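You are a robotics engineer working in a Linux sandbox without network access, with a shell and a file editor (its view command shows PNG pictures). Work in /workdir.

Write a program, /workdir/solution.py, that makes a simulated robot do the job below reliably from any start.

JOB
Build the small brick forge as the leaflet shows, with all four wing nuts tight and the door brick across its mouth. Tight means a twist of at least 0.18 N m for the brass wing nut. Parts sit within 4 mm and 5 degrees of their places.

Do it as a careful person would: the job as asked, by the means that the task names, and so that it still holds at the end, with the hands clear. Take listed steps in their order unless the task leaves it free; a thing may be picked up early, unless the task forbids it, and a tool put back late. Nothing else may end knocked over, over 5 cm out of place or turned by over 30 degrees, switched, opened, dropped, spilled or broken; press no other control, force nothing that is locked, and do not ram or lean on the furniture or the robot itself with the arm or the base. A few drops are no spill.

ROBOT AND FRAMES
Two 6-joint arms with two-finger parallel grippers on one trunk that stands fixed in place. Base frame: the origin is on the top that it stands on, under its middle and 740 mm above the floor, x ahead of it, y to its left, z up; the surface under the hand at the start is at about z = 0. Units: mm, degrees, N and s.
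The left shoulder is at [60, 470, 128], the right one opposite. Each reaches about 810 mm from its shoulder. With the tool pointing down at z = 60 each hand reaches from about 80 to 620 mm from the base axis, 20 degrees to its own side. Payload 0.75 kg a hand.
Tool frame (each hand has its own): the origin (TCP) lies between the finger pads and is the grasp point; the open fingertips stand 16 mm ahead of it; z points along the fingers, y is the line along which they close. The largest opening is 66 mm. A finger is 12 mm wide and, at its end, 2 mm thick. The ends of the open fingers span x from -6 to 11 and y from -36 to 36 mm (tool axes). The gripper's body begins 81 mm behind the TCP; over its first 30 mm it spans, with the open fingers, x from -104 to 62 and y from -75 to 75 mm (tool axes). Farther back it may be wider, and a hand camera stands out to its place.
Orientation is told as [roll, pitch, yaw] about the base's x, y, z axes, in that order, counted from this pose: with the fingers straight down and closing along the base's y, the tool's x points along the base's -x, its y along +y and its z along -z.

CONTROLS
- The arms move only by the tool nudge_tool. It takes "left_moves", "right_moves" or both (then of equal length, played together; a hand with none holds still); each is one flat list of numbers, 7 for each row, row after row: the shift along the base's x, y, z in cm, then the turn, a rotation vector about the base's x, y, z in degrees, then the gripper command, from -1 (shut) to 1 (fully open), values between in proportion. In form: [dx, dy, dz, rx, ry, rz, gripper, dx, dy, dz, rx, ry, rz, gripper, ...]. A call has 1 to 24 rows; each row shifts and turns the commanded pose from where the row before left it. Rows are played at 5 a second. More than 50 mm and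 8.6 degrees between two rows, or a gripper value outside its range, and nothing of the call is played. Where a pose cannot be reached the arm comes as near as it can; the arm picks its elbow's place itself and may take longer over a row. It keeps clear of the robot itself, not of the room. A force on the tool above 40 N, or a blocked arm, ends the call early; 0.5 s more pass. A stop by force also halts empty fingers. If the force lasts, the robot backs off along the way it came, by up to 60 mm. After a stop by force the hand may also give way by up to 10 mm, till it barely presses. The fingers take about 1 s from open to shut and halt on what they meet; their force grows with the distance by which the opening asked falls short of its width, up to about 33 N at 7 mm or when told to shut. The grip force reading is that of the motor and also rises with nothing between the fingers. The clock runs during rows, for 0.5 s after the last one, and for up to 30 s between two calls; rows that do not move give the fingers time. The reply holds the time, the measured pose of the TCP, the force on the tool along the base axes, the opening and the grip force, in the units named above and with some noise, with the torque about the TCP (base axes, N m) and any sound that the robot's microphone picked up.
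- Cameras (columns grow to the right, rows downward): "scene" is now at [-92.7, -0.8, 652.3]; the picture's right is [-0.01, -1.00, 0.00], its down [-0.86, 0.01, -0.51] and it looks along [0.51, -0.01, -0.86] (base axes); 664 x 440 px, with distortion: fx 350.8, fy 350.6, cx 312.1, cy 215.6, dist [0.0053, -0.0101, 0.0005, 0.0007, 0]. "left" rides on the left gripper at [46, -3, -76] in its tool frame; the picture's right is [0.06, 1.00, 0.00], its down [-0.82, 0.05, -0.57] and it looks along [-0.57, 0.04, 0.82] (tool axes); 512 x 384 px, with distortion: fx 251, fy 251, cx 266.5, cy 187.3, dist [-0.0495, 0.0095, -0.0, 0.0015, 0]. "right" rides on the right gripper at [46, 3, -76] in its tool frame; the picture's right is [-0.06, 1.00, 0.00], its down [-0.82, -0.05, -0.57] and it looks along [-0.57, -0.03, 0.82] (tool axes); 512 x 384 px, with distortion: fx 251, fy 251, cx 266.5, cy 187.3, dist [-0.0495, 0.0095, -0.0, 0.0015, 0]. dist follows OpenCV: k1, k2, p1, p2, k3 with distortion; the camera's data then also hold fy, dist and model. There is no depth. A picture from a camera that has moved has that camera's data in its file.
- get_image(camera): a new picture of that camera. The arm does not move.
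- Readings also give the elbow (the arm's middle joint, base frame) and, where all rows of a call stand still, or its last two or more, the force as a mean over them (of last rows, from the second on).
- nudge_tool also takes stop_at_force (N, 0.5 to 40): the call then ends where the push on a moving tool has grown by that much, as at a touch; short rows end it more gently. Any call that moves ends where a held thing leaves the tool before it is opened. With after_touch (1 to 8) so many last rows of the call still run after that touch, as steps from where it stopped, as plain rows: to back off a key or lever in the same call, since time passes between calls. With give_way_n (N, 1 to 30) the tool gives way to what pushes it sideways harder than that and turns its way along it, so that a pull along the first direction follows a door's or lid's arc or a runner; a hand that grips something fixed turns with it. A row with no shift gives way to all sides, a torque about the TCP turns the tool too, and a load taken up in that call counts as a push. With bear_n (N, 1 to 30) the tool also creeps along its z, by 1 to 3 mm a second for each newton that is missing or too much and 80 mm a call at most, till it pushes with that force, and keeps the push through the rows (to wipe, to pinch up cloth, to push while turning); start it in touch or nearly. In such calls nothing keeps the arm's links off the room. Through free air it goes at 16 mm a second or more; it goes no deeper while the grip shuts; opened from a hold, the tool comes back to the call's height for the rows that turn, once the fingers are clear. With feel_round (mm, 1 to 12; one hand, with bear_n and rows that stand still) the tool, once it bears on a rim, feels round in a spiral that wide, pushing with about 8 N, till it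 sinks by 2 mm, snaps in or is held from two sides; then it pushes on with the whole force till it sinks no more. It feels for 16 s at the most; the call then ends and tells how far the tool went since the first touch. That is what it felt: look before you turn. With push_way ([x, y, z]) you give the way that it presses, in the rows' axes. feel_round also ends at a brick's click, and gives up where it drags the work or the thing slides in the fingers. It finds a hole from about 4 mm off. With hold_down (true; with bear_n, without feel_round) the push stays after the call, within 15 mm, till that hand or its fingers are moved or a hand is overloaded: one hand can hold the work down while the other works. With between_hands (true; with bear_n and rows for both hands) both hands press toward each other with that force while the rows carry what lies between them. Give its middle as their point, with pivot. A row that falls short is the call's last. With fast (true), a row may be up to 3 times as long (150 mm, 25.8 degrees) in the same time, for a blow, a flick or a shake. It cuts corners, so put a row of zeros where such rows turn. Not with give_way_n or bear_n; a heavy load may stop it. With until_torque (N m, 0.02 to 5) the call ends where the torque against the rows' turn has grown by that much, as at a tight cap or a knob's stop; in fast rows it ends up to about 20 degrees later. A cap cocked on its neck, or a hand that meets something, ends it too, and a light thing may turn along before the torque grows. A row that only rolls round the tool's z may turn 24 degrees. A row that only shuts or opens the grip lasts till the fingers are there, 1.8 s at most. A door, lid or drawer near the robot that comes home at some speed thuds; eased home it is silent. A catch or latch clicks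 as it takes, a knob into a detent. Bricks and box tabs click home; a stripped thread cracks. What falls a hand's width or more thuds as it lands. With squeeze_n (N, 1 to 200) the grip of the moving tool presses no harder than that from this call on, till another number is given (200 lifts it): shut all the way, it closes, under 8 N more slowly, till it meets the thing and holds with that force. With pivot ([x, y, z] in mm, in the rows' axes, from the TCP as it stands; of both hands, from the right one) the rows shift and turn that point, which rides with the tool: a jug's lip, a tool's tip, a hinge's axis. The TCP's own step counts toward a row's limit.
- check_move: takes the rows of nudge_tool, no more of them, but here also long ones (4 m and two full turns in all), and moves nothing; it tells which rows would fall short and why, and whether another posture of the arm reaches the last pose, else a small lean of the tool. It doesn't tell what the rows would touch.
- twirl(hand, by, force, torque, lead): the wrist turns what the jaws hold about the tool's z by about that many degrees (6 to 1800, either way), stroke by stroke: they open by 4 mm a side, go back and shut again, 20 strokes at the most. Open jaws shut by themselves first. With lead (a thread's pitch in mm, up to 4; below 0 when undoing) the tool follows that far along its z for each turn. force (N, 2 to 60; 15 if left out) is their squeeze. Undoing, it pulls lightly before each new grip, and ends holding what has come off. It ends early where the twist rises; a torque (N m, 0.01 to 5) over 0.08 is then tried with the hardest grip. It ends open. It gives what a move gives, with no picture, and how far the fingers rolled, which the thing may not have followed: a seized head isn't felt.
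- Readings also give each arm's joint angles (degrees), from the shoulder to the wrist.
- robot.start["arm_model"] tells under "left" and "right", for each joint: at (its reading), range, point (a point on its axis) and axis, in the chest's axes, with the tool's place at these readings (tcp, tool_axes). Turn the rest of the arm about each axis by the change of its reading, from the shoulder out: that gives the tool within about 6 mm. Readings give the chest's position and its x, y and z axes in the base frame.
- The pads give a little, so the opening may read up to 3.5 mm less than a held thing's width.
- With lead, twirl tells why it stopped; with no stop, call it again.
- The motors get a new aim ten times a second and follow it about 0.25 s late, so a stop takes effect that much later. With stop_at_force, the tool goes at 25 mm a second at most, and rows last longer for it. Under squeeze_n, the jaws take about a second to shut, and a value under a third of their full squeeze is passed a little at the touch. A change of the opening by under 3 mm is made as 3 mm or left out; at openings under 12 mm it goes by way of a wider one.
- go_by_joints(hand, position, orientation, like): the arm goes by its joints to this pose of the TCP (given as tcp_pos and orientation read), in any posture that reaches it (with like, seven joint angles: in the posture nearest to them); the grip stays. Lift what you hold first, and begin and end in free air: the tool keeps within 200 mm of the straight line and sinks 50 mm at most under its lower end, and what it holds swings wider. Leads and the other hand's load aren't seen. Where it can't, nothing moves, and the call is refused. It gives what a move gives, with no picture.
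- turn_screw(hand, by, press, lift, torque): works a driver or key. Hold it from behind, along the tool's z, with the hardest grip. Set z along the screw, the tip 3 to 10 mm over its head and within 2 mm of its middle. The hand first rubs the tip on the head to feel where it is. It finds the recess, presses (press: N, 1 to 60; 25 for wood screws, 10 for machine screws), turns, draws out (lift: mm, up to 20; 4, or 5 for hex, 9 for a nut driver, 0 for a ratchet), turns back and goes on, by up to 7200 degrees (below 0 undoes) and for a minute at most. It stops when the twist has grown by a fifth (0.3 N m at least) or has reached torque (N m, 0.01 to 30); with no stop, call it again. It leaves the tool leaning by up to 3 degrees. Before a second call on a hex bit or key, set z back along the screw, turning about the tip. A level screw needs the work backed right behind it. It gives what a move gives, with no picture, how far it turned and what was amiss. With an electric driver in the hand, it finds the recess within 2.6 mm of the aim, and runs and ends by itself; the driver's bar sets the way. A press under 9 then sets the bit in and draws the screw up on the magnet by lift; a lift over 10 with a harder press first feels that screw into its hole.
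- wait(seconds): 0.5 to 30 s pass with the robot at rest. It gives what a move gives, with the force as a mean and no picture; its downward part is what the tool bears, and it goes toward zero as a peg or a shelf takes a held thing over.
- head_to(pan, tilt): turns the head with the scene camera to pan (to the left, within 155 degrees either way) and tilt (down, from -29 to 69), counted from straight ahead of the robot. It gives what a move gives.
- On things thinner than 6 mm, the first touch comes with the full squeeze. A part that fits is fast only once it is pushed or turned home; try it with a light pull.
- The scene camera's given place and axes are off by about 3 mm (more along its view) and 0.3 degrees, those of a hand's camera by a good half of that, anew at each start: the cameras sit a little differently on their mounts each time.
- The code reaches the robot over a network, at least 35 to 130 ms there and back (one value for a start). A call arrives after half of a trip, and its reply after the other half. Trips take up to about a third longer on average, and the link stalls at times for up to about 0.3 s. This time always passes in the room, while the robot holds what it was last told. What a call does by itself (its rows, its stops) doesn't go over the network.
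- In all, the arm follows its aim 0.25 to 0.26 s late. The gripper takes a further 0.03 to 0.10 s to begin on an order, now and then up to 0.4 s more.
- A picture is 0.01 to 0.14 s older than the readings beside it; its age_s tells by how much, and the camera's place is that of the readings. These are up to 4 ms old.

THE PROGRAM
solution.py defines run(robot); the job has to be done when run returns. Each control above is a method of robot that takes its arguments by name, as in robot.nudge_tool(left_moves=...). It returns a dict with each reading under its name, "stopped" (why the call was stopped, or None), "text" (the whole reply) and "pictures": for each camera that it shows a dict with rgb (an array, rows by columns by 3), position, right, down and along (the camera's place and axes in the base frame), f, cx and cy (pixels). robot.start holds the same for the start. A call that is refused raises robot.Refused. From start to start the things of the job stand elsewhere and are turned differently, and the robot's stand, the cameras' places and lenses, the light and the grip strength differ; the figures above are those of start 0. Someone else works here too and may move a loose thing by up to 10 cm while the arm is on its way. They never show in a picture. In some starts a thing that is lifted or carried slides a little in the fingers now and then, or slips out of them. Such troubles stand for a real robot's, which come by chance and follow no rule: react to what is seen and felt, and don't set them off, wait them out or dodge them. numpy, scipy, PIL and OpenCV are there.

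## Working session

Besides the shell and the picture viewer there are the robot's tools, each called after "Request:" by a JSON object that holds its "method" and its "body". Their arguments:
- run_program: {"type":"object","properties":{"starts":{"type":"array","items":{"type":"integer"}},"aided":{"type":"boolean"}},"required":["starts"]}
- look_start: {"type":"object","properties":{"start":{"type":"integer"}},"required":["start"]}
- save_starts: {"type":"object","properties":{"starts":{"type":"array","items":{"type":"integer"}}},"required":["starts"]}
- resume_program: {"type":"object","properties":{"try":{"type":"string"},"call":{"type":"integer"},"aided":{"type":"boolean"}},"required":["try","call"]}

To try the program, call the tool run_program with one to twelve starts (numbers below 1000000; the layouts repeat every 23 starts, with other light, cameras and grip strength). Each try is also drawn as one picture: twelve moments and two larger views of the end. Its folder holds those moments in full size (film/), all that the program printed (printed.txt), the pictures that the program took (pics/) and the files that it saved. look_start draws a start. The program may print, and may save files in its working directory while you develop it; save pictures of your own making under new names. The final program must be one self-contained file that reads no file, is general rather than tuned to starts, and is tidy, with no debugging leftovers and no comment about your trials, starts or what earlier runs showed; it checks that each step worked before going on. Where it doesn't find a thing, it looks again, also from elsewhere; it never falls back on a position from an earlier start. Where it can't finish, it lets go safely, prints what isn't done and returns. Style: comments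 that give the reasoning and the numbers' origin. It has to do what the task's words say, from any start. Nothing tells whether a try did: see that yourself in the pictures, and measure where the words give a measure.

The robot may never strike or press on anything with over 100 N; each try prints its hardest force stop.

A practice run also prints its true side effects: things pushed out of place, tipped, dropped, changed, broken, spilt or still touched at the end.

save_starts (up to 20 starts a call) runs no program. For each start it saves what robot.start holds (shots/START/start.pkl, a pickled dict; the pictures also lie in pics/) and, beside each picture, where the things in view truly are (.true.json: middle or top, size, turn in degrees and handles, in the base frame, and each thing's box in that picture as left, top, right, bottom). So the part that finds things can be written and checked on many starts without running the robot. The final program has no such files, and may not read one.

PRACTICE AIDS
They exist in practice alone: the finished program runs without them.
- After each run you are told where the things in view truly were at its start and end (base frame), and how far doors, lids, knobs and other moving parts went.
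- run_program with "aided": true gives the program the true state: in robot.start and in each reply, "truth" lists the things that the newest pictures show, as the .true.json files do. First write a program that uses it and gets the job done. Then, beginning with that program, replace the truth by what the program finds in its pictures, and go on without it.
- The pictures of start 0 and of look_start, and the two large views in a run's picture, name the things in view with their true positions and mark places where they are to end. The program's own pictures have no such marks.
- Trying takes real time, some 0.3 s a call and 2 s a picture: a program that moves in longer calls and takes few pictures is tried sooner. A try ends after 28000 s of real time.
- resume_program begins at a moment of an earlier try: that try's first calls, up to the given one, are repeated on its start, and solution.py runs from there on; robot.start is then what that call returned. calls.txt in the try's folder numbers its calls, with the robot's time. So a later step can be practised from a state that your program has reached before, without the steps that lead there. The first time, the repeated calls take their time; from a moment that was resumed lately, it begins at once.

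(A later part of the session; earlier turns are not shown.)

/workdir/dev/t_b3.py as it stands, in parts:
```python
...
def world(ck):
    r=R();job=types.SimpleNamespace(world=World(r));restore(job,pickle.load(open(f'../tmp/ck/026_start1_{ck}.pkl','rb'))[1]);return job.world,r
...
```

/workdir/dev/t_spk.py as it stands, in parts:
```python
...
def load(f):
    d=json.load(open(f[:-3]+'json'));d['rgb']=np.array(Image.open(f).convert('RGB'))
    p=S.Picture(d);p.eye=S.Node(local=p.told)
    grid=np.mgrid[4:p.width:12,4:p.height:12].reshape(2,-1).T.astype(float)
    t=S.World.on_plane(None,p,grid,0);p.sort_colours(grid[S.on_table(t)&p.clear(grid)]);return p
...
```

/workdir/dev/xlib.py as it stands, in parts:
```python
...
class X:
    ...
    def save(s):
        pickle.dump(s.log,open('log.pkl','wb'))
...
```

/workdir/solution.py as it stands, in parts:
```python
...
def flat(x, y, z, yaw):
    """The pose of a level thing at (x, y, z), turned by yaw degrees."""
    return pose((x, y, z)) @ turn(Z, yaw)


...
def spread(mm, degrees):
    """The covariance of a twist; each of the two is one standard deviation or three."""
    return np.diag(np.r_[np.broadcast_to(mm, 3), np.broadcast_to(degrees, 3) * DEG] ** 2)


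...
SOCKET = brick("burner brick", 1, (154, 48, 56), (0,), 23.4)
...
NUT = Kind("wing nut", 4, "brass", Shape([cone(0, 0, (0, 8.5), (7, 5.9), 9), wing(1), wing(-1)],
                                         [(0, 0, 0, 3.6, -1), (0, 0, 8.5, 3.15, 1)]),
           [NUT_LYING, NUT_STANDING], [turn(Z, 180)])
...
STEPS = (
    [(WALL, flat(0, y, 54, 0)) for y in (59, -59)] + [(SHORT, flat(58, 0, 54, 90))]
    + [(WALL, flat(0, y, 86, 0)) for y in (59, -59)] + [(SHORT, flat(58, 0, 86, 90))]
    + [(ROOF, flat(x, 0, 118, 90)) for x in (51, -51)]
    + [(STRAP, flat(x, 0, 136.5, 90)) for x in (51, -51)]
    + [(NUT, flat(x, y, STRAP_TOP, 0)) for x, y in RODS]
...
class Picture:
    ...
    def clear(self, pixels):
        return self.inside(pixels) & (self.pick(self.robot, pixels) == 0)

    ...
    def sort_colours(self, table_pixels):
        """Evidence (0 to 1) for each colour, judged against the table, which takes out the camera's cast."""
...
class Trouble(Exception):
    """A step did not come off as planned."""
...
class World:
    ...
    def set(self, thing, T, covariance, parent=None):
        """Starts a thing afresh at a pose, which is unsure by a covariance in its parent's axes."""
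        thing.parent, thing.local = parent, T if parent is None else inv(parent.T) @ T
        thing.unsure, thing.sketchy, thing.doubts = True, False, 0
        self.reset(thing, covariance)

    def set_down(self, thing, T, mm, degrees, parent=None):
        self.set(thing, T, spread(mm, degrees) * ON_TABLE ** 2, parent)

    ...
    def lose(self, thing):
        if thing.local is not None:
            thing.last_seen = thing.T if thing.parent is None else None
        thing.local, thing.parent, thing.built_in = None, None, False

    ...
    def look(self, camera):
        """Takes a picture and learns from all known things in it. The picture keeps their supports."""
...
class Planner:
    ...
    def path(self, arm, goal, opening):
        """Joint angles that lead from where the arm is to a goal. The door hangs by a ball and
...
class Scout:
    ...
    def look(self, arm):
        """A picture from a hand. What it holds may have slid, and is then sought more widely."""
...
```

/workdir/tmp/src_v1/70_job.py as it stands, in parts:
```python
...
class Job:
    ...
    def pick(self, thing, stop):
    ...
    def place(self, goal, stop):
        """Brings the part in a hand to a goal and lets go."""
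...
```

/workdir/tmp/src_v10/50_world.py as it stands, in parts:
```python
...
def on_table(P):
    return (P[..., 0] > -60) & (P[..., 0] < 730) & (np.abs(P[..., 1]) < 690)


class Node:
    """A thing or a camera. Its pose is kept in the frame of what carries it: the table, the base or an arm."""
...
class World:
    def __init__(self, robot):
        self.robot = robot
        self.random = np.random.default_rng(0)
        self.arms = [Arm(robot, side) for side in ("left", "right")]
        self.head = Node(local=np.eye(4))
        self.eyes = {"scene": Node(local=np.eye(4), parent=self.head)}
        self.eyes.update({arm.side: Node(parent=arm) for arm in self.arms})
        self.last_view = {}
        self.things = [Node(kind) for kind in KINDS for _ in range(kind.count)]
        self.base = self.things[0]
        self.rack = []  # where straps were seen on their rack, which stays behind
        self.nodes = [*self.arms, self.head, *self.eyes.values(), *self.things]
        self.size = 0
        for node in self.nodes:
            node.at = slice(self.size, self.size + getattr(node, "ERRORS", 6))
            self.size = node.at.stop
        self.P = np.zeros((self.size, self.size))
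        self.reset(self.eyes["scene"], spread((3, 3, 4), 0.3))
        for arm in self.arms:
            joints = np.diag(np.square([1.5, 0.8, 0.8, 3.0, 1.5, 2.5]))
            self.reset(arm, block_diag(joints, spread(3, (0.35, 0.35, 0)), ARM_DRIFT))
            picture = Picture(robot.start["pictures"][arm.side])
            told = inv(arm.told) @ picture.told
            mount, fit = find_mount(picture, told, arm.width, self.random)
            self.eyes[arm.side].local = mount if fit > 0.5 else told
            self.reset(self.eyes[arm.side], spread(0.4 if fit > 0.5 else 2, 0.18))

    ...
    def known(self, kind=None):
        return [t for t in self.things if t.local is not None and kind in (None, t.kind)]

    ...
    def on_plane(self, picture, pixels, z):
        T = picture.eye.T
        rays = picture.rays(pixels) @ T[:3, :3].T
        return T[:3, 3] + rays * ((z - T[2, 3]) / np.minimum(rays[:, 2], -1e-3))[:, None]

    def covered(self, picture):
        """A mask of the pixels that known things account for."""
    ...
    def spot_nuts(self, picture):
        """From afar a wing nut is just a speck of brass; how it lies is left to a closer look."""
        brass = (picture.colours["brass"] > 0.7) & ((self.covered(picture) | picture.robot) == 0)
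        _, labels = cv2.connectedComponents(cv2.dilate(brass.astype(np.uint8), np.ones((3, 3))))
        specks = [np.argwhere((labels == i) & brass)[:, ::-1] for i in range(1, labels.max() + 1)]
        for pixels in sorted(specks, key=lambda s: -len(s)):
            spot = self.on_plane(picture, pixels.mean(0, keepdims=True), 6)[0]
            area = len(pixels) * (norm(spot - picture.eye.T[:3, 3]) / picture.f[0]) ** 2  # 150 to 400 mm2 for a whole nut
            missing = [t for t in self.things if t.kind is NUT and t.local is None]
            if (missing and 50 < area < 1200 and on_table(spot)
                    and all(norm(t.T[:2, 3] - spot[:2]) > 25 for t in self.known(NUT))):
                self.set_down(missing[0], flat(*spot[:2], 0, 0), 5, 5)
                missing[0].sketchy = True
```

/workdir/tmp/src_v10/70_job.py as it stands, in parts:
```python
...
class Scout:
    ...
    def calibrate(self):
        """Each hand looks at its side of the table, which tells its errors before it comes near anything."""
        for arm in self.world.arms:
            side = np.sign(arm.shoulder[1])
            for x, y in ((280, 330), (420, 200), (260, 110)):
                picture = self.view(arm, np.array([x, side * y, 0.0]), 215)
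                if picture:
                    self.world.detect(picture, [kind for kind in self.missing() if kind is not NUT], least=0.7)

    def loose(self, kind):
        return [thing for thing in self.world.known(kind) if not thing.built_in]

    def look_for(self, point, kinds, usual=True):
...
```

```bash
cd /workdir; python3 - <<'P'
import sys
sys.path.insert(0,'dev'); from ed import sub
sub('50_world.py','''        self.rack = []  # where straps were seen on their rack, which stays behind
''','''        self.rack = []  # where straps were seen on their rack, which stays behind
        self.barren = []  # where a hand has looked for a nut in vain
''')
sub('50_world.py','''            missing = [t for t in self.things if t.kind is NUT and t.local is None]
            if (missing and 50 < area < 1200 and on_table(spot)
                    and all(norm(t.T[:2, 3] - spot[:2]) > 25 for t in self.known(NUT))):
''','''            missing = [t for t in self.things if t.kind is NUT and t.local is None]
            # Green counts as yellow too, but it is cold all over; a nut beside a brick is up to 0.6 grey.
            warm = picture.pick(picture.colours["grey"], pixels).mean() < 0.75
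            # The head is not believed again where a hand has found nothing, so that the search goes on elsewhere.
            ruled_out = picture.eye.parent is self.head and any(norm(place[:2] - spot[:2]) < 50 for place in self.barren)
            if (missing and warm and not ruled_out and 50 < area < 1200 and on_table(spot)
                    and all(norm(t.T[:2, 3] - spot[:2]) > 25 for t in self.known(NUT))):
''')
sub('70_job.py','''            if picture:
                self.world.spot_nuts(picture)
            raise Trouble(f"the {kind.name} is not where it was seen")
''','''            if picture:
                self.world.spot_nuts(picture)
            if kind is NUT:
                self.world.barren.append(spot)
            raise Trouble(f"the {kind.name} is not where it was seen")
''')
P
dev/mk.sh final; diff tmp/solution_v10.py solution.py
cat > dev/t_spk3.py <<'P'
import sys,glob,numpy as np,importlib.util,json
from PIL import Image
sp=importlib.util.spec_from_file_location('S',sys.argv[1]);S=importlib.util.module_from_spec(sp);sp.loader.exec_module(S)
def fresh():
    w=S.World.__new__(S.World);w.things=[S.Node(k) for k in S.KINDS for _ in range(k.count)];w.base=w.things[0];w.barren=[]
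    w.head=S.Node(local=np.eye(4));w.reset=lambda *a:None
    get=lambda k:[t for t in w.things if t.kind is k]
    get(S.SOCKET)[0].local=S.flat(389,-155,0,91)
    for t,p in zip(get(S.NUT),[(386,1),(386,119),(284,119)]): t.local=S.flat(*p,139,0)
    w.things[0].local=S.flat(335.5,60,0,0)
    for t,(k,T) in zip([t for k in (S.ROOF,S.STRAP) for t in get(k)],[s for s in S.STEPS if s[0] in (S.ROOF,S.STRAP)]): t.local=w.base.T@T
    return w,get(S.NUT)[3]
out=[]
for f in sorted(glob.glob('/workdir/runs/040_start215/pics/*_scene.png'),key=lambda f:int(f.split('/')[-1].split('_')[0]))[-39:]:
    w,nut=fresh()
    d=json.load(open(f[:-3]+'json'));d['rgb']=np.array(Image.open(f).convert('RGB'))
    p=S.Picture(d);w.head.local=p.told;p.eye=S.Node(local=np.eye(4),parent=w.head)
    grid=np.mgrid[4:p.width:12,4:p.height:12].reshape(2,-1).T.astype(float)
    p.sort_colours(grid[S.on_table(w.on_plane(p,grid,0))&p.clear(grid)&(p.pick(w.covered(p),grid)==0)])
    w.barren=[np.array([100.,100,0])]
    w.spot_nuts(p);out.append(None if nut.local is None else tuple(nut.T[:2,3].round().astype(int).tolist()))
print(out)
P
python3 dev/t_spk3.py tmp/solution_v10.py; python3 dev/t_spk3.py solution.py
```

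```text
846a847
>         self.barren = []  # where a hand has looked for a nut in vain
1265c1266,1270
<             if (missing and 50 < area < 1200 and on_table(spot)
---
>             # Green counts as yellow too, but it is cold all over; a nut beside a brick is up to 0.6 grey.
>             warm = picture.pick(picture.colours["grey"], pixels).mean() < 0.75
>             # The head is not believed again where a hand has found nothing, so that the search goes on elsewhere.
>             ruled_out = picture.eye.parent is self.head and any(norm(place[:2] - spot[:2]) < 50 for place in self.barren)
>             if (missing and warm and not ruled_out and 50 < area < 1200 and on_table(spot)
1924a1930,1931
>             if kind is NUT:
>                 self.world.barren.append(spot)
[(467, -251), (470, -249), (470, -249), (470, -249), (490, -680), (484, -679), (559, -685), (536, -660), (467, -251), (470, -249), (551, -676), (469, -249), (466, -251), (483, -682), (468, -251), (468, -250), (529, -652), (483, -662), (531, -656), (469, -250), (523, -657), (467, -251), (466, -251), (485, -677), (492, -669), (534, -661), (468, -251), (482, -661), (531, -655), (468, -250), (550, -677), (467, -251), (553, -678), (467, -252), (468, -250), (468, -251), (549, -674), (550, -676), (467, -250)]
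[(467, -251), (470, -249), (470, -249), (470, -249), (469, -249), (468, -250), (468, -249), (467, -251), (467, -251), (470, -249), (467, -251), (469, -249), (466, -251), (467, -251), (468, -251), (468, -250), (469, -249), (470, -249), (531, -656), (469, -250), (469, -249), (467, -251), (466, -251), (468, -251), (470, -249), (469, -250), (468, -251), (468, -250), (467, -251), (468, -250), (466, -252), (467, -251), (467, -251), (467, -252), (468, -250), (468, -251), (467, -251), (467, -251), (467, -250)]
```

```bash
cd /workdir; grep -n "^SOCKET" -A2 src/20_parts.py; sed -i 's/S.flat(389,-155,0,91)/S.flat(389,-155,0,1)/' dev/t_spk3.py; python3 dev/t_spk3.py tmp/solution_v10.py; python3 dev/t_spk3.py solution.py
```

```text
48:SOCKET = brick("burner brick", 1, (154, 48, 56), (0,), 23.4)
49-STRAP = brick("strap", 2, (150, 25, 5), (59, -59), 7.5, "dark")
50-STRAP.rests = [pose((0, 0, 14.5)), pose((0, 0, 2.5))]  # on the rack's bars, or on the table
[(467, -251), (470, -249), (470, -249), (470, -249), (489, -679), (484, -679), (559, -685), (536, -660), (467, -251), (470, -249), (551, -676), (469, -249), (466, -251), (483, -682), (468, -251), (468, -250), (529, -652), (483, -662), (531, -656), (469, -250), (524, -657), (467, -251), (466, -251), (485, -677), (492, -669), (534, -661), (468, -251), (482, -661), (531, -655), (468, -250), (550, -677), (467, -251), (553, -678), (467, -252), (468, -250), (468, -251), (549, -674), (550, -676), (467, -250)]
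[(467, -251), (470, -249), (470, -249), (470, -249), (469, -249), (468, -250), (468, -249), (467, -251), (467, -251), (470, -249), (467, -251), (469, -249), (466, -251), (467, -251), (468, -251), (468, -250), (469, -249), (470, -249), (531, -656), (469, -250), (469, -249), (467, -251), (466, -251), (468, -251), (470, -249), (469, -250), (468, -251), (468, -250), (467, -251), (468, -250), (466, -252), (467, -251), (467, -251), (467, -252), (468, -250), (468, -251), (467, -251), (467, -251), (467, -250)]
```

```bash
cd /workdir; sed -i 's/S.flat(389,-155,0,1)/S.flat(389,-155,0,91)@S.SOCKET.rests[0]/' dev/t_spk3.py; python3 dev/t_spk3.py tmp/solution_v10.py; python3 dev/t_spk3.py solution.py
```

```text
[(468, -251), (533, -655), (535, -661), (537, -661), (490, -680), (484, -679), (559, -685), (536, -660), (503, -686), (471, -249), (551, -676), (470, -249), (532, -656), (483, -682), (469, -251), (469, -250), (529, -652), (483, -662), (531, -656), (474, -660), (523, -657), (468, -251), (467, -252), (485, -677), (492, -669), (534, -661), (468, -251), (482, -661), (531, -655), (469, -250), (550, -677), (468, -251), (553, -678), (467, -252), (469, -250), (469, -250), (549, -674), (550, -676), (467, -251)]
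[(468, -251), (471, -249), (471, -248), (471, -249), (470, -249), (469, -250), (469, -249), (468, -251), (467, -252), (471, -249), (468, -251), (470, -249), (467, -252), (467, -252), (469, -251), (469, -250), (470, -249), (471, -248), (531, -656), (469, -251), (471, -249), (468, -251), (467, -252), (468, -251), (471, -249), (470, -250), (468, -251), (469, -250), (468, -251), (469, -250), (467, -252), (468, -251), (467, -252), (467, -252), (469, -250), (469, -250), (467, -252), (467, -252), (467, -251)]
```

```bash
cd /workdir; cat > dev/t_spk4.py <<'P'
import sys,glob,numpy as np,importlib.util,json,pickle
from PIL import Image
sp=importlib.util.spec_from_file_location('S',sys.argv[1]);S=importlib.util.module_from_spec(sp);sp.loader.exec_module(S)
class R:
    start=pickle.load(open('/workdir/shots/0/start.pkl','rb'))
    Refused=Exception
    def get_image(self,camera):
        d=json.load(open(self.f[:-3]+'json'));d['rgb']=np.array(Image.open(self.f).convert('RGB'));return {'pictures':{camera:d}}
r=R();w=S.World(r);get=lambda k:[t for t in w.things if t.kind is k]
arms=w.arms
w.set_down(get(S.SOCKET)[0],S.flat(389,-155,0,91)@S.SOCKET.rests[0],2,2)
w.set_down(w.base,S.flat(335.5,60,0,0),1,1)
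used=set()
for k,T in S.STEPS[:13]:
    t=next(t for t in get(k) if t not in used);used.add(t);w.set(t,w.base.T@T,S.spread(.5,.5),w.base);t.built_in=True
for t,p in zip(get(S.NUT),[(386,1),(386,119),(284,119)]): w.set(t,S.flat(*p,139,0),S.spread(.5,.5),w.base)
nut=get(S.NUT)[3];out=[]
w.arms=[]
for f in sorted(glob.glob('/workdir/runs/040_start215/pics/*_scene.png'),key=lambda f:int(f.split('/')[-1].split('_')[0]))[-39:]:
    r.f=f;p=w.look('scene');w.spot_nuts(p)
    out.append(None if nut.local is None else tuple(nut.T[:2,3].round().astype(int).tolist()));w.lose(nut)
print(out,get(S.SOCKET)[0].T[:3,3])
im=p.rgb.copy();m=w.covered(p)>0;im[m]=im[m]//2;im[(p.colours['brass']>0.7)&~m]=(255,0,255)
Image.fromarray(im[170:230,330:430]).resize((1000,600),Image.NEAREST).save('/workdir/tmp/a.png')
P
python3 dev/t_spk4.py tmp/solution_v10.py; python3 dev/t_spk4.py solution.py
```

```text
[(531, -657), (531, -652), (532, -658), (534, -658), (487, -678), (482, -677), (556, -682), (533, -657), (501, -684), (722, 677), (548, -674), (472, -650), (530, -653), (481, -680), (562, -690), (471, -650), (526, -650), (482, -660), (529, -654), (472, -659), (521, -655), (496, -651), (549, -674), (484, -675), (491, -667), (532, -659), (726, 664), (481, -660), (529, -653), (494, -690), (548, -675), (525, -649), (550, -676), (482, -688), (530, -655), (470, -247), (547, -672), (548, -674), (537, -662)] [ 389.31322194 -155.71466686   27.99231648]
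[(469, -246), (471, -246), (471, -245), (472, -246), None, (470, -247), None, (471, -246), (470, -247), (722, 677), (471, -245), None, None, (470, -247), (471, -246), None, None, (471, -245), (529, -654), (471, -246), (725, 637), (471, -245), (471, -245), (470, -247), (470, -246), (471, -246), (726, 664), None, (728, 673), None, (470, -247), (470, -247), (470, -247), (471, -246), (470, -247), (470, -247), (470, -247), (726, 628), None] [ 389.31322194 -155.71466686   27.99231648]
```

Request:
{"method": "run_program", "body": {"starts": [215,231,232,233,234,235,236,237,238,239,240,241], "aided": false}}

```text
start 215: the program ran to its end; ended at 482 s after 305 calls; force stops 0; side effects: none; picture: runs/041_start215/film.png
truly, at the start (base frame, mm): forge base middle [314.0, 60.0, 74.0], turned -90.0 degrees; wall brick middle [133.0, 71.0, 16.0], turned -153.0 degrees; wall brick middle [266.0, 301.0, 16.0], turned -90.0 degrees; wall brick middle [283.0, 377.0, 16.0], turned -86.0 degrees; wall brick middle [259.0, 537.0, 16.0], turned 173.0 degrees; short brick middle [275.0, 212.0, 16.0], turned 37.0 degrees; roof brick middle [498.0, -124.0, 16.0], turned 106.0 degrees; clamp strap middle [368.0, -297.0, 15.0], turned 0.0 degrees; short brick middle [586.0, 385.0, 16.0], turned 155.0 degrees; roof brick middle [222.0, -130.0, 16.0], turned -122.0 degrees; clamp strap middle [368.0, -353.0, 15.0], turned 0.0 degrees; burner brick middle [389.0, -155.0, 28.0], turned -89.0 degrees; gas burner middle [622.0, 461.0, 74.0], turned -139.0 degrees; door brick middle [445.0, 274.0, 37.0], turned 105.0 degrees; brass wing nut middle [514.0, -363.0, 5.0], turned -84.0 degrees; brass wing nut middle [303.0, -437.0, 5.0], turned -9.0 degrees
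truly, at the end (base frame, mm): forge base middle [314.0, 60.0, 74.0], turned -90.0 degrees; wall brick middle [334.0, 2.0, 54.0], turned -90.0 degrees; wall brick middle [334.0, 119.0, 54.0], turned 90.0 degrees; wall brick middle [336.0, 118.0, 86.0], turned -90.0 degrees; wall brick middle [336.0, 0.0, 86.0], turned -90.0 degrees; short brick middle [391.0, 60.0, 54.0], turned 90.0 degrees; roof brick middle [498.0, -124.0, 16.0], turned 106.0 degrees; clamp strap middle [368.0, -297.0, 15.0], turned 0.0 degrees; short brick middle [533.0, -5.0, 18.0], turned 83.0 degrees; roof brick middle [222.0, -130.0, 16.0], turned -122.0 degrees; clamp strap middle [368.0, -353.0, 15.0], turned 0.0 degrees; burner brick middle [389.0, -155.0, 28.0], turned -89.0 degrees; gas burner middle [622.0, 461.0, 74.0], turned -139.0 degrees; door brick middle [445.0, 274.0, 37.0], turned 105.0 degrees; brass wing nut middle [514.0, -363.0, 5.0], turned -84.0 degrees; brass wing nut middle [303.0, -437.0, 5.0], turned -9.0 degrees
Stopped: gave up on the short brick: no way to bring the short brick to its place.
Not done: short brick, roof brick, roof brick, strap, strap, wing nut, wing nut, wing nut, wing nut, burner brick, burner, door brick.

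start 231: the program ran to its end; ended at 1818 s after 1031 calls; force stops 0; side effects: none; picture: runs/041_start231/film.png
truly, at the start (base frame, mm): forge base middle [313.0, -90.0, 74.0], turned -90.0 degrees; wall brick middle [292.0, 51.0, 16.0], turned -84.0 degrees; wall brick middle [173.0, 172.0, 16.0], turned -100.0 degrees; wall brick middle [128.0, -27.0, 16.0], turned -153.0 degrees; wall brick middle [293.0, 355.0, 16.0], turned 126.0 degrees; short brick middle [492.0, 8.0, 16.0], turned 36.0 degrees; roof brick middle [62.0, -184.0, 16.0], turned -156.0 degrees; clamp strap middle [265.0, -434.0, 15.0], turned -8.0 degrees; short brick middle [485.0, 214.0, 16.0], turned -145.0 degrees; roof brick middle [585.0, -432.0, 16.0], turned -19.0 degrees; clamp strap middle [257.0, -490.0, 15.0], turned -8.0 degrees; burner brick middle [368.0, -300.0, 28.0], turned -141.0 degrees; gas burner middle [421.0, 131.0, 74.0], turned -130.0 degrees; door brick middle [497.0, -162.0, 37.0], turned 90.0 degrees; brass wing nut middle [397.0, -540.0, 5.0], turned 104.0 degrees; brass wing nut middle [407.0, -640.0, 5.0], turned -79.0 degrees
truly, at the end (base frame, mm): forge base middle [313.0, -90.0, 74.0], turned -90.0 degrees; wall brick middle [335.0, -32.0, 54.0], turned 90.0 degrees; wall brick middle [335.0, -32.0, 86.0], turned 90.0 degrees; wall brick middle [335.0, -149.0, 54.0], turned -90.0 degrees; wall brick middle [334.0, -150.0, 86.0], turned 90.0 degrees; roof brick middle [385.0, -91.0, 118.0], turned -90.0 degrees; clamp strap middle [386.0, -90.0, 136.0], turned 90.0 degrees; roof brick middle [284.0, -90.0, 118.0], turned -89.0 degrees; clamp strap middle [284.0, -89.0, 136.0], turned 89.0 degrees; burner brick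 middle [334.0, -92.0, 130.0], turned 90.0 degrees; gas burner middle [334.0, -93.0, 181.0], turned -91.0 degrees; door brick middle [240.0, -90.0, 75.0], turned 90.0 degrees; brass wing nut middle [284.0, -31.0, 148.0], turned -159.0 degrees; brass wing nut middle [284.0, -149.0, 148.0], turned 13.0 degrees; brass wing nut middle [386.0, -149.0, 148.0], turned -3.0 degrees; brass wing nut middle [386.0, -31.0, 148.0], turned 130.0 degrees
The forge is built and its wing nuts are tight.

start 232: the program ran to its end; ended at 2150 s after 1255 calls; force stops 0; side effects: none; picture: runs/041_start232/film.png
truly, at the start (base frame, mm): forge base middle [409.0, 55.0, 74.0], turned 101.0 degrees; wall brick middle [287.0, 225.0, 16.0], turned -89.0 degrees; wall brick middle [199.0, 344.0, 16.0], turned 134.0 degrees; wall brick middle [291.0, 521.0, 16.0], turned 21.0 degrees; wall brick middle [497.0, 581.0, 16.0], turned -96.0 degrees; short brick middle [351.0, 298.0, 16.0], turned 158.0 degrees; roof brick middle [179.0, 99.0, 16.0], turned -63.0 degrees; clamp strap middle [304.0, -320.0, 15.0], turned -3.0 degrees; short brick middle [524.0, 385.0, 16.0], turned -10.0 degrees; roof brick middle [225.0, -102.0, 16.0], turned -99.0 degrees; clamp strap middle [301.0, -376.0, 15.0], turned -3.0 degrees; burner brick middle [591.0, -316.0, 28.0], turned -146.0 degrees; gas burner middle [436.0, 406.0, 74.0], turned 171.0 degrees; door brick middle [518.0, 247.0, 37.0], turned -102.0 degrees; brass wing nut middle [524.0, -190.0, 5.0], turned 59.0 degrees; brass wing nut middle [476.0, -241.0, 5.0], turned 56.0 degrees
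truly, at the end (base frame, mm): forge base middle [419.0, 41.0, 74.0], turned 100.0 degrees; wall brick middle [407.0, -22.0, 54.0], turned -81.0 degrees; wall brick middle [388.0, 96.0, 54.0], turned -80.0 degrees; wall brick middle [407.0, -20.0, 86.0], turned 100.0 degrees; wall brick middle [388.0, 95.0, 86.0], turned -80.0 degrees; short brick middle [341.0, 29.0, 54.0], turned 99.0 degrees; roof brick middle [347.0, 30.0, 118.0], turned -80.0 degrees; clamp strap middle [348.0, 29.0, 136.0], turned 99.0 degrees; short brick middle [340.0, 28.0, 86.0], turned -80.0 degrees; roof brick middle [447.0, 47.0, 118.0], turned -80.0 degrees; clamp strap middle [449.0, 47.0, 136.0], turned 99.0 degrees; burner brick middle [398.0, 39.0, 130.0], turned -81.0 degrees; gas burner middle [399.0, 38.0, 181.0], turned 24.0 degrees; door brick middle [490.0, 55.0, 75.0], turned -80.0 degrees; brass wing nut middle [458.0, -12.0, 148.0], turned -78.0 degrees; brass wing nut middle [439.0, 104.0, 148.0], turned -33.0 degrees
The forge is built and its wing nuts are tight.

start 233: the program ran to its end; ended at 2000 s after 1165 calls; force stops 0; side effects: none; picture: runs/041_start233/film.png
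truly, at the start (base frame, mm): forge base middle [331.0, 3.0, 74.0], turned -88.0 degrees; wall brick middle [287.0, 154.0, 16.0], turned -85.0 degrees; wall brick middle [168.0, 72.0, 16.0], turned 176.0 degrees; wall brick middle [428.0, 248.0, 16.0], turned 92.0 degrees; wall brick middle [302.0, 517.0, 16.0], turned -46.0 degrees; short brick middle [515.0, 373.0, 16.0], turned 110.0 degrees; roof brick middle [364.0, -464.0, 16.0], turned 12.0 degrees; clamp strap middle [234.0, -327.0, 15.0], turned -10.0 degrees; short brick middle [177.0, 293.0, 16.0], turned -179.0 degrees; roof brick middle [111.0, -158.0, 16.0], turned -81.0 degrees; clamp strap middle [225.0, -383.0, 15.0], turned -10.0 degrees; burner brick middle [474.0, -202.0, 28.0], turned 99.0 degrees; gas burner middle [280.0, 229.0, 74.0], turned 66.0 degrees; door brick middle [497.0, 63.0, 37.0], turned 85.0 degrees; brass wing nut middle [485.0, -87.0, 5.0], turned 83.0 degrees; burner stand middle [425.0, 415.0, 23.0], turned -90.0 degrees
truly, at the end (base frame, mm): forge base middle [331.0, 4.0, 74.0], turned -88.0 degrees; wall brick middle [351.0, 64.0, 54.0], turned -88.0 degrees; wall brick middle [354.0, -55.0, 54.0], turned 92.0 degrees; wall brick middle [351.0, 63.0, 86.0], turned -88.0 degrees; wall brick middle [355.0, -54.0, 86.0], turned -88.0 degrees; roof brick middle [302.0, 2.0, 118.0], turned 91.0 degrees; clamp strap middle [404.0, 5.0, 136.0], turned -88.0 degrees; roof brick middle [403.0, 6.0, 118.0], turned -88.0 degrees; clamp strap middle [302.0, 2.0, 136.0], turned -89.0 degrees; burner brick middle [353.0, 4.0, 130.0], turned 92.0 degrees; gas burner middle [354.0, 4.0, 181.0], turned 44.0 degrees; door brick middle [259.0, 1.0, 75.0], turned 91.0 degrees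; brass wing nut middle [402.0, 65.0, 148.0], turned 83.0 degrees; brass wing nut middle [304.0, -56.0, 148.0], turned 32.0 degrees; brass wing nut middle [406.0, -53.0, 148.0], turned -124.0 degrees; brass wing nut middle [300.0, 62.0, 148.0], turned 111.0 degrees
The forge is built and its wing nuts are tight.

start 234: the program ran to its end; ended at 1838 s after 1022 calls; force stops 0; side effects: none; picture: runs/041_start234/film.png
truly, at the start (base frame, mm): forge base middle [299.0, -127.0, 74.0], turned -89.0 degrees; wall brick middle [342.0, 63.0, 16.0], turned -155.0 degrees; wall brick middle [100.0, -18.0, 16.0], turned 10.0 degrees; wall brick middle [159.0, 186.0, 16.0], turned -70.0 degrees; wall brick middle [379.0, 210.0, 16.0], turned -63.0 degrees; short brick middle [473.0, -100.0, 16.0], turned 114.0 degrees; roof brick middle [35.0, -202.0, 16.0], turned -139.0 degrees; clamp strap middle [349.0, -490.0, 15.0], turned -20.0 degrees; short brick middle [200.0, 331.0, 16.0], turned 13.0 degrees; roof brick middle [302.0, -351.0, 16.0], turned -23.0 degrees; clamp strap middle [329.0, -543.0, 15.0], turned -20.0 degrees; burner brick middle [517.0, -368.0, 28.0], turned -91.0 degrees; gas burner middle [560.0, 287.0, 74.0], turned 26.0 degrees; door brick middle [422.0, 435.0, 37.0], turned 130.0 degrees; brass wing nut middle [181.0, -527.0, 5.0], turned 60.0 degrees; brass wing nut middle [579.0, -394.0, 5.0], turned -150.0 degrees
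truly, at the end (base frame, mm): forge base middle [299.0, -126.0, 74.0], turned -89.0 degrees; wall brick middle [319.0, -67.0, 54.0], turned -89.0 degrees; wall brick middle [322.0, -185.0, 54.0], turned -89.0 degrees; wall brick middle [323.0, -184.0, 86.0], turned -89.0 degrees; wall brick middle [320.0, -67.0, 86.0], turned -89.0 degrees; roof brick middle [269.0, -127.0, 118.0], turned 91.0 degrees; clamp strap middle [372.0, -125.0, 136.0], turned -90.0 degrees; roof brick middle [372.0, -124.0, 118.0], turned 91.0 degrees; clamp strap middle [270.0, -126.0, 136.0], turned -90.0 degrees; burner brick middle [321.0, -126.0, 130.0], turned 91.0 degrees; gas burner middle [320.0, -125.0, 181.0], turned -99.0 degrees; door brick middle [226.0, -126.0, 75.0], turned 92.0 degrees; brass wing nut middle [269.0, -68.0, 148.0], turned -11.0 degrees; brass wing nut middle [373.0, -184.0, 148.0], turned -8.0 degrees; brass wing nut middle [371.0, -66.0, 148.0], turned -164.0 degrees; brass wing nut middle [271.0, -186.0, 148.0], turned -167.0 degrees
The forge is built and its wing nuts are tight.

start 235: the program ran to its end; ended at 1794 s after 1013 calls; force stops 0; side effects: none; picture: runs/041_start235/film.png
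truly, at the start (base frame, mm): forge base middle [282.0, 26.0, 74.0], turned -89.0 degrees; wall brick middle [87.0, 172.0, 16.0], turned 82.0 degrees; wall brick middle [97.0, 278.0, 16.0], turned -113.0 degrees; wall brick middle [265.0, 429.0, 16.0], turned -85.0 degrees; wall brick middle [594.0, 294.0, 16.0], turned 65.0 degrees; short brick middle [334.0, 189.0, 16.0], turned -162.0 degrees; roof brick middle [85.0, -174.0, 16.0], turned 26.0 degrees; clamp strap middle [246.0, -349.0, 15.0], turned 26.0 degrees; short brick middle [611.0, 422.0, 16.0], turned -1.0 degrees; roof brick middle [303.0, -200.0, 16.0], turned -113.0 degrees; clamp strap middle [271.0, -400.0, 15.0], turned 26.0 degrees; burner brick middle [452.0, -190.0, 28.0], turned 54.0 degrees; gas burner middle [367.0, 286.0, 74.0], turned -25.0 degrees; door brick middle [496.0, 70.0, 37.0], turned -118.0 degrees; brass wing nut middle [433.0, -83.0, 5.0], turned 18.0 degrees; brass wing nut middle [530.0, -329.0, 5.0], turned -172.0 degrees
truly, at the end (base frame, mm): forge base middle [281.0, 26.0, 74.0], turned -89.0 degrees; wall brick middle [301.0, 86.0, 54.0], turned 91.0 degrees; wall brick middle [304.0, -33.0, 54.0], turned -89.0 degrees; wall brick middle [302.0, 86.0, 86.0], turned 91.0 degrees; wall brick middle [303.0, -32.0, 86.0], turned 91.0 degrees; roof brick middle [252.0, 25.0, 118.0], turned -89.0 degrees; clamp strap middle [354.0, 27.0, 136.0], turned 90.0 degrees; roof brick middle [353.0, 27.0, 118.0], turned -89.0 degrees; clamp strap middle [252.0, 25.0, 136.0], turned 90.0 degrees; burner brick middle [303.0, 28.0, 130.0], turned -89.0 degrees; gas burner middle [304.0, 28.0, 181.0], turned -54.0 degrees; door brick middle [208.0, 25.0, 75.0], turned -89.0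 degrees; brass wing nut middle [353.0, 87.0, 148.0], turned -38.0 degrees; brass wing nut middle [251.0, 85.0, 148.0], turned 135.0 degrees; brass wing nut middle [355.0, -31.0, 148.0], turned -7.0 degrees; brass wing nut middle [253.0, -33.0, 148.0], turned -153.0 degrees
The forge is built and its wing nuts are tight.

start 236: the program ran to its end; ended at 1757 s after 1005 calls; force stops 0; side effects: none; picture: runs/041_start236/film.png
truly, at the start (base frame, mm): forge base middle [271.0, -51.0, 74.0], turned -88.0 degrees; wall brick middle [296.0, 117.0, 16.0], turned 80.0 degrees; wall brick middle [279.0, 187.0, 16.0], turned -91.0 degrees; wall brick middle [84.0, 122.0, 16.0], turned -179.0 degrees; wall brick middle [121.0, 292.0, 16.0], turned 134.0 degrees; short brick middle [484.0, 143.0, 16.0], turned -115.0 degrees; roof brick middle [155.0, -284.0, 16.0], turned 153.0 degrees; clamp strap middle [322.0, -408.0, 15.0], turned -5.0 degrees; short brick middle [515.0, 372.0, 16.0], turned -123.0 degrees; roof brick middle [346.0, -304.0, 16.0], turned -25.0 degrees; clamp strap middle [317.0, -464.0, 15.0], turned -5.0 degrees; burner brick middle [464.0, 0.0, 28.0], turned -62.0 degrees; gas burner middle [416.0, 278.0, 74.0], turned 26.0 degrees; door brick middle [268.0, 254.0, 37.0], turned -15.0 degrees; brass wing nut middle [437.0, -522.0, 5.0], turned 132.0 degrees; brass wing nut middle [486.0, -435.0, 5.0], turned -161.0 degrees
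truly, at the end (base frame, mm): forge base middle [271.0, -50.0, 74.0], turned -88.0 degrees; wall brick middle [290.0, 10.0, 54.0], turned 92.0 degrees; wall brick middle [295.0, -109.0, 54.0], turned 92.0 degrees; wall brick middle [291.0, 9.0, 86.0], turned -88.0 degrees; wall brick middle [294.0, -108.0, 86.0], turned 91.0 degrees; roof brick middle [242.0, -50.0, 118.0], turned -88.0 degrees; clamp strap middle [343.0, -47.0, 136.0], turned -89.0 degrees; roof brick middle [343.0, -47.0, 118.0], turned 92.0 degrees; clamp strap middle [241.0, -52.0, 136.0], turned 91.0 degrees; burner brick middle [292.0, -49.0, 130.0], turned -88.0 degrees; gas burner middle [291.0, -48.0, 181.0], turned 22.0 degrees; door brick middle [200.0, -53.0, 75.0], turned -88.0 degrees; brass wing nut middle [244.0, -110.0, 148.0], turned 167.0 degrees; brass wing nut middle [239.0, 8.0, 148.0], turned 39.0 degrees; brass wing nut middle [346.0, -107.0, 148.0], turned -4.0 degrees; brass wing nut middle [341.0, 11.0, 148.0], turned -74.0 degrees
The forge is built and its wing nuts are tight.

start 237: the program ran to its end; ended at 1763 s after 993 calls; force stops 0; side effects: none; picture: runs/041_start237/film.png
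truly, at the start (base frame, mm): forge base middle [313.0, 26.0, 74.0], turned -89.0 degrees; wall brick middle [142.0, 12.0, 16.0], turned -14.0 degrees; wall brick middle [230.0, 191.0, 16.0], turned -67.0 degrees; wall brick middle [191.0, 329.0, 16.0], turned -92.0 degrees; wall brick middle [333.0, 492.0, 16.0], turned -172.0 degrees; short brick middle [362.0, 203.0, 16.0], turned 124.0 degrees; roof brick middle [200.0, -189.0, 16.0], turned 95.0 degrees; clamp strap middle [351.0, -349.0, 15.0], turned -7.0 degrees; short brick middle [614.0, 333.0, 16.0], turned -113.0 degrees; roof brick middle [377.0, -223.0, 16.0], turned -42.0 degrees; clamp strap middle [344.0, -404.0, 15.0], turned -7.0 degrees; burner brick middle [532.0, -426.0, 28.0], turned 176.0 degrees; gas burner middle [468.0, 154.0, 74.0], turned -21.0 degrees; door brick middle [484.0, 250.0, 37.0], turned 172.0 degrees; brass wing nut middle [184.0, -388.0, 5.0], turned 139.0 degrees; brass wing nut middle [392.0, -458.0, 5.0], turned 173.0 degrees
truly, at the end (base frame, mm): forge base middle [312.0, 26.0, 74.0], turned -89.0 degrees; wall brick middle [334.0, -33.0, 54.0], turned -89.0 degrees; wall brick middle [332.0, 86.0, 54.0], turned 91.0 degrees; wall brick middle [334.0, 85.0, 86.0], turned 91.0 degrees; wall brick middle [334.0, -32.0, 86.0], turned -89.0 degrees; roof brick middle [283.0, 26.0, 118.0], turned -89.0 degrees; clamp strap middle [385.0, 27.0, 136.0], turned 90.0 degrees; roof brick middle [386.0, 27.0, 118.0], turned 91.0 degrees; clamp strap middle [283.0, 25.0, 136.0], turned 90.0 degrees; burner brick middle [334.0, 29.0, 130.0], turned 91.0 degrees; gas burner middle [334.0, 29.0, 181.0], turned 100.0 degrees; door brick middle [240.0, 26.0, 75.0], turned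 -89.0 degrees; brass wing nut middle [386.0, -32.0, 148.0], turned 111.0 degrees; brass wing nut middle [284.0, -33.0, 148.0], turned 129.0 degrees; brass wing nut middle [282.0, 85.0, 148.0], turned -46.0 degrees; brass wing nut middle [384.0, 86.0, 148.0], turned 140.0 degrees
The forge is built and its wing nuts are tight.

start 238: the program ran to its end; ended at 1880 s after 1128 calls; force stops 0; side effects: none; picture: runs/041_start238/film.png
truly, at the start (base frame, mm): forge base middle [314.0, 60.0, 74.0], turned -90.0 degrees; wall brick middle [133.0, 71.0, 16.0], turned -153.0 degrees; wall brick middle [266.0, 301.0, 16.0], turned -90.0 degrees; wall brick middle [283.0, 377.0, 16.0], turned -86.0 degrees; wall brick middle [259.0, 537.0, 16.0], turned 173.0 degrees; short brick middle [275.0, 212.0, 16.0], turned 37.0 degrees; roof brick middle [498.0, -124.0, 16.0], turned 106.0 degrees; clamp strap middle [368.0, -297.0, 15.0], turned 0.0 degrees; short brick middle [586.0, 385.0, 16.0], turned 155.0 degrees; roof brick middle [222.0, -130.0, 16.0], turned -122.0 degrees; clamp strap middle [368.0, -353.0, 15.0], turned 0.0 degrees; burner brick middle [389.0, -155.0, 28.0], turned -89.0 degrees; gas burner middle [622.0, 461.0, 74.0], turned -139.0 degrees; door brick middle [445.0, 274.0, 37.0], turned 105.0 degrees; brass wing nut middle [514.0, -363.0, 5.0], turned -84.0 degrees; brass wing nut middle [303.0, -437.0, 5.0], turned -9.0 degrees
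truly, at the end (base frame, mm): forge base middle [314.0, 60.0, 74.0], turned -90.0 degrees; wall brick middle [335.0, 2.0, 54.0], turned -90.0 degrees; wall brick middle [335.0, 120.0, 54.0], turned -90.0 degrees; wall brick middle [335.0, 120.0, 86.0], turned -90.0 degrees; wall brick middle [335.0, 2.0, 86.0], turned 90.0 degrees; roof brick middle [385.0, 59.0, 118.0], turned 90.0 degrees; clamp strap middle [386.0, 59.0, 136.0], turned -90.0 degrees; roof brick middle [285.0, 60.0, 118.0], turned -90.0 degrees; clamp strap middle [284.0, 60.0, 136.0], turned 89.0 degrees; burner brick middle [335.0, 61.0, 130.0], turned -90.0 degrees; gas burner middle [336.0, 61.0, 181.0], turned -157.0 degrees; door brick middle [241.0, 60.0, 75.0], turned 91.0 degrees; brass wing nut middle [284.0, 1.0, 148.0], turned 10.0 degrees; brass wing nut middle [284.0, 119.0, 148.0], turned 137.0 degrees; brass wing nut middle [386.0, 1.0, 148.0], turned -56.0 degrees; brass wing nut middle [386.0, 119.0, 148.0], turned 126.0 degrees
The forge is built and its wing nuts are tight.

start 239: the program ran to its end; ended at 1769 s after 1066 calls; force stops 0; side effects: none; picture: runs/041_start239/film.png
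truly, at the start (base frame, mm): forge base middle [314.0, -90.0, 74.0], turned -90.0 degrees; wall brick middle [608.0, 188.0, 16.0], turned 97.0 degrees; wall brick middle [132.0, 60.0, 16.0], turned -91.0 degrees; wall brick middle [365.0, 210.0, 16.0], turned -81.0 degrees; wall brick middle [144.0, 163.0, 16.0], turned -104.0 degrees; short brick middle [501.0, -123.0, 16.0], turned -166.0 degrees; roof brick middle [95.0, -237.0, 16.0], turned -16.0 degrees; clamp strap middle [326.0, -453.0, 15.0], turned -13.0 degrees; short brick middle [295.0, 79.0, 16.0], turned -147.0 degrees; roof brick middle [239.0, -284.0, 16.0], turned -88.0 degrees; clamp strap middle [313.0, -508.0, 15.0], turned -13.0 degrees; burner brick middle [397.0, -305.0, 28.0], turned -90.0 degrees; gas burner middle [142.0, 362.0, 74.0], turned -157.0 degrees; door brick middle [442.0, 78.0, 37.0], turned -115.0 degrees; brass wing nut middle [515.0, -272.0, 5.0], turned -11.0 degrees; brass wing nut middle [380.0, -609.0, 5.0], turned 134.0 degrees
truly, at the end (base frame, mm): forge base middle [313.0, -90.0, 74.0], turned -90.0 degrees; wall brick middle [334.0, -149.0, 86.0], turned 89.0 degrees; wall brick middle [335.0, -30.0, 54.0], turned 90.0 degrees; wall brick middle [334.0, -149.0, 54.0], turned 90.0 degrees; wall brick middle [335.0, -30.0, 86.0], turned 90.0 degrees; roof brick middle [283.0, -91.0, 118.0], turned 90.0 degrees; clamp strap middle [385.0, -90.0, 136.0], turned 90.0 degrees; roof brick middle [385.0, -90.0, 118.0], turned 90.0 degrees; clamp strap middle [284.0, -89.0, 136.0], turned 89.0 degrees; burner brick middle [334.0, -91.0, 130.0], turned -90.0 degrees; gas burner middle [333.0, -90.0, 181.0], turned 84.0 degrees; door brick middle [240.0, -91.0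, 75.0], turned -90.0 degrees; brass wing nut middle [386.0, -31.0, 148.0], turned 60.0 degrees; brass wing nut middle [284.0, -149.0, 148.0], turned 11.0 degrees; brass wing nut middle [284.0, -31.0, 148.0], turned 18.0 degrees; brass wing nut middle [386.0, -149.0, 148.0], turned 5.0 degrees
The forge is built and its wing nuts are tight.

start 240: the program ran to its end; ended at 2027 s after 1132 calls; force stops 0; side effects: none; picture: runs/041_start240/film.png
truly, at the start (base frame, mm): forge base middle [325.0, 9.0, 74.0], turned -90.0 degrees; wall brick middle [515.0, 279.0, 16.0], turned 93.0 degrees; wall brick middle [294.0, 190.0, 16.0], turned -76.0 degrees; wall brick middle [166.0, 308.0, 16.0], turned -106.0 degrees; wall brick middle [235.0, 451.0, 16.0], turned -22.0 degrees; short brick middle [93.0, 59.0, 16.0], turned 108.0 degrees; roof brick middle [67.0, -112.0, 16.0], turned 164.0 degrees; clamp strap middle [361.0, -323.0, 15.0], turned 3.0 degrees; short brick middle [559.0, 379.0, 16.0], turned 160.0 degrees; roof brick middle [246.0, -203.0, 16.0], turned -93.0 degrees; clamp strap middle [364.0, -379.0, 15.0], turned 3.0 degrees; burner brick middle [450.0, -159.0, 28.0], turned 158.0 degrees; gas burner middle [465.0, 484.0, 74.0], turned -61.0 degrees; door brick middle [505.0, 180.0, 37.0], turned -68.0 degrees; brass wing nut middle [661.0, -257.0, 5.0], turned 26.0 degrees; brass wing nut middle [510.0, -250.0, 5.0], turned -43.0 degrees
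truly, at the end (base frame, mm): forge base middle [335.0, -8.0, 74.0], turned -90.0 degrees; wall brick middle [356.0, -68.0, 54.0], turned 90.0 degrees; wall brick middle [355.0, 51.0, 54.0], turned -90.0 degrees; wall brick middle [355.0, 50.0, 86.0], turned 91.0 degrees; wall brick middle [356.0, -68.0, 86.0], turned 90.0 degrees; roof brick middle [306.0, -8.0, 118.0], turned 90.0 degrees; clamp strap middle [407.0, -7.0, 136.0], turned 89.0 degrees; roof brick middle [407.0, -9.0, 118.0], turned -90.0 degrees; clamp strap middle [305.0, -9.0, 136.0], turned 89.0 degrees; burner brick middle [356.0, -9.0, 130.0], turned 91.0 degrees; gas burner middle [355.0, -8.0, 181.0], turned -77.0 degrees; door brick middle [262.0, -9.0, 75.0], turned -90.0 degrees; brass wing nut middle [306.0, -68.0, 148.0], turned 16.0 degrees; brass wing nut middle [407.0, 51.0, 148.0], turned -177.0 degrees; brass wing nut middle [305.0, 50.0, 148.0], turned 139.0 degrees; brass wing nut middle [408.0, -67.0, 148.0], turned 171.0 degrees
The forge is built and its wing nuts are tight.

start 241: the program ran to its end; ended at 1743 s after 1004 calls; force stops 0; side effects: none; picture: runs/041_start241/film.png
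truly, at the start (base frame, mm): forge base middle [353.0, 10.0, 74.0], turned -90.0 degrees; wall brick middle [114.0, 92.0, 16.0], turned 112.0 degrees; wall brick middle [285.0, 229.0, 16.0], turned -179.0 degrees; wall brick middle [641.0, 352.0, 16.0], turned 139.0 degrees; wall brick middle [235.0, 388.0, 16.0], turned -66.0 degrees; short brick middle [414.0, 313.0, 16.0], turned -68.0 degrees; roof brick middle [99.0, -181.0, 16.0], turned -57.0 degrees; clamp strap middle [298.0, -326.0, 15.0], turned -11.0 degrees; short brick middle [322.0, 559.0, 16.0], turned 34.0 degrees; roof brick middle [309.0, -184.0, 16.0], turned -84.0 degrees; clamp strap middle [287.0, -381.0, 15.0], turned -11.0 degrees; burner brick middle [351.0, -498.0, 28.0], turned 147.0 degrees; gas burner middle [404.0, 185.0, 74.0], turned -174.0 degrees; door brick middle [531.0, 161.0, 37.0], turned 88.0 degrees; brass wing nut middle [548.0, -276.0, 5.0], turned 104.0 degrees; brass wing nut middle [484.0, -338.0, 5.0], turned -175.0 degrees
truly, at the end (base frame, mm): forge base middle [353.0, 9.0, 74.0], turned -90.0 degrees; wall brick middle [374.0, -50.0, 54.0], turned -90.0 degrees; wall brick middle [375.0, 69.0, 54.0], turned 90.0 degrees; wall brick middle [374.0, -49.0, 86.0], turned 90.0 degrees; wall brick middle [375.0, 68.0, 86.0], turned 90.0 degrees; roof brick middle [323.0, 9.0, 118.0], turned 90.0 degrees; clamp strap middle [426.0, 10.0, 136.0], turned 89.0 degrees; roof brick middle [426.0, 9.0, 118.0], turned -89.0 degrees; clamp strap middle [324.0, 8.0, 136.0], turned -91.0 degrees; burner brick middle [375.0, 10.0, 130.0], turned 90.0 degrees; gas burner middle [374.0, 10.0, 181.0], turned -29.0 degrees; door brick middle [280.0, 9.0, 75.0], turned 91.0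 degrees; brass wing nut middle [426.0, -49.0, 148.0], turned 126.0 degrees; brass wing nut middle [324.0, -50.0, 148.0], turned 13.0 degrees; brass wing nut middle [426.0, 69.0, 148.0], turned -176.0 degrees; brass wing nut middle [324.0, 68.0, 148.0], turned 134.0 degrees
The forge is built and its wing nuts are tight.
```

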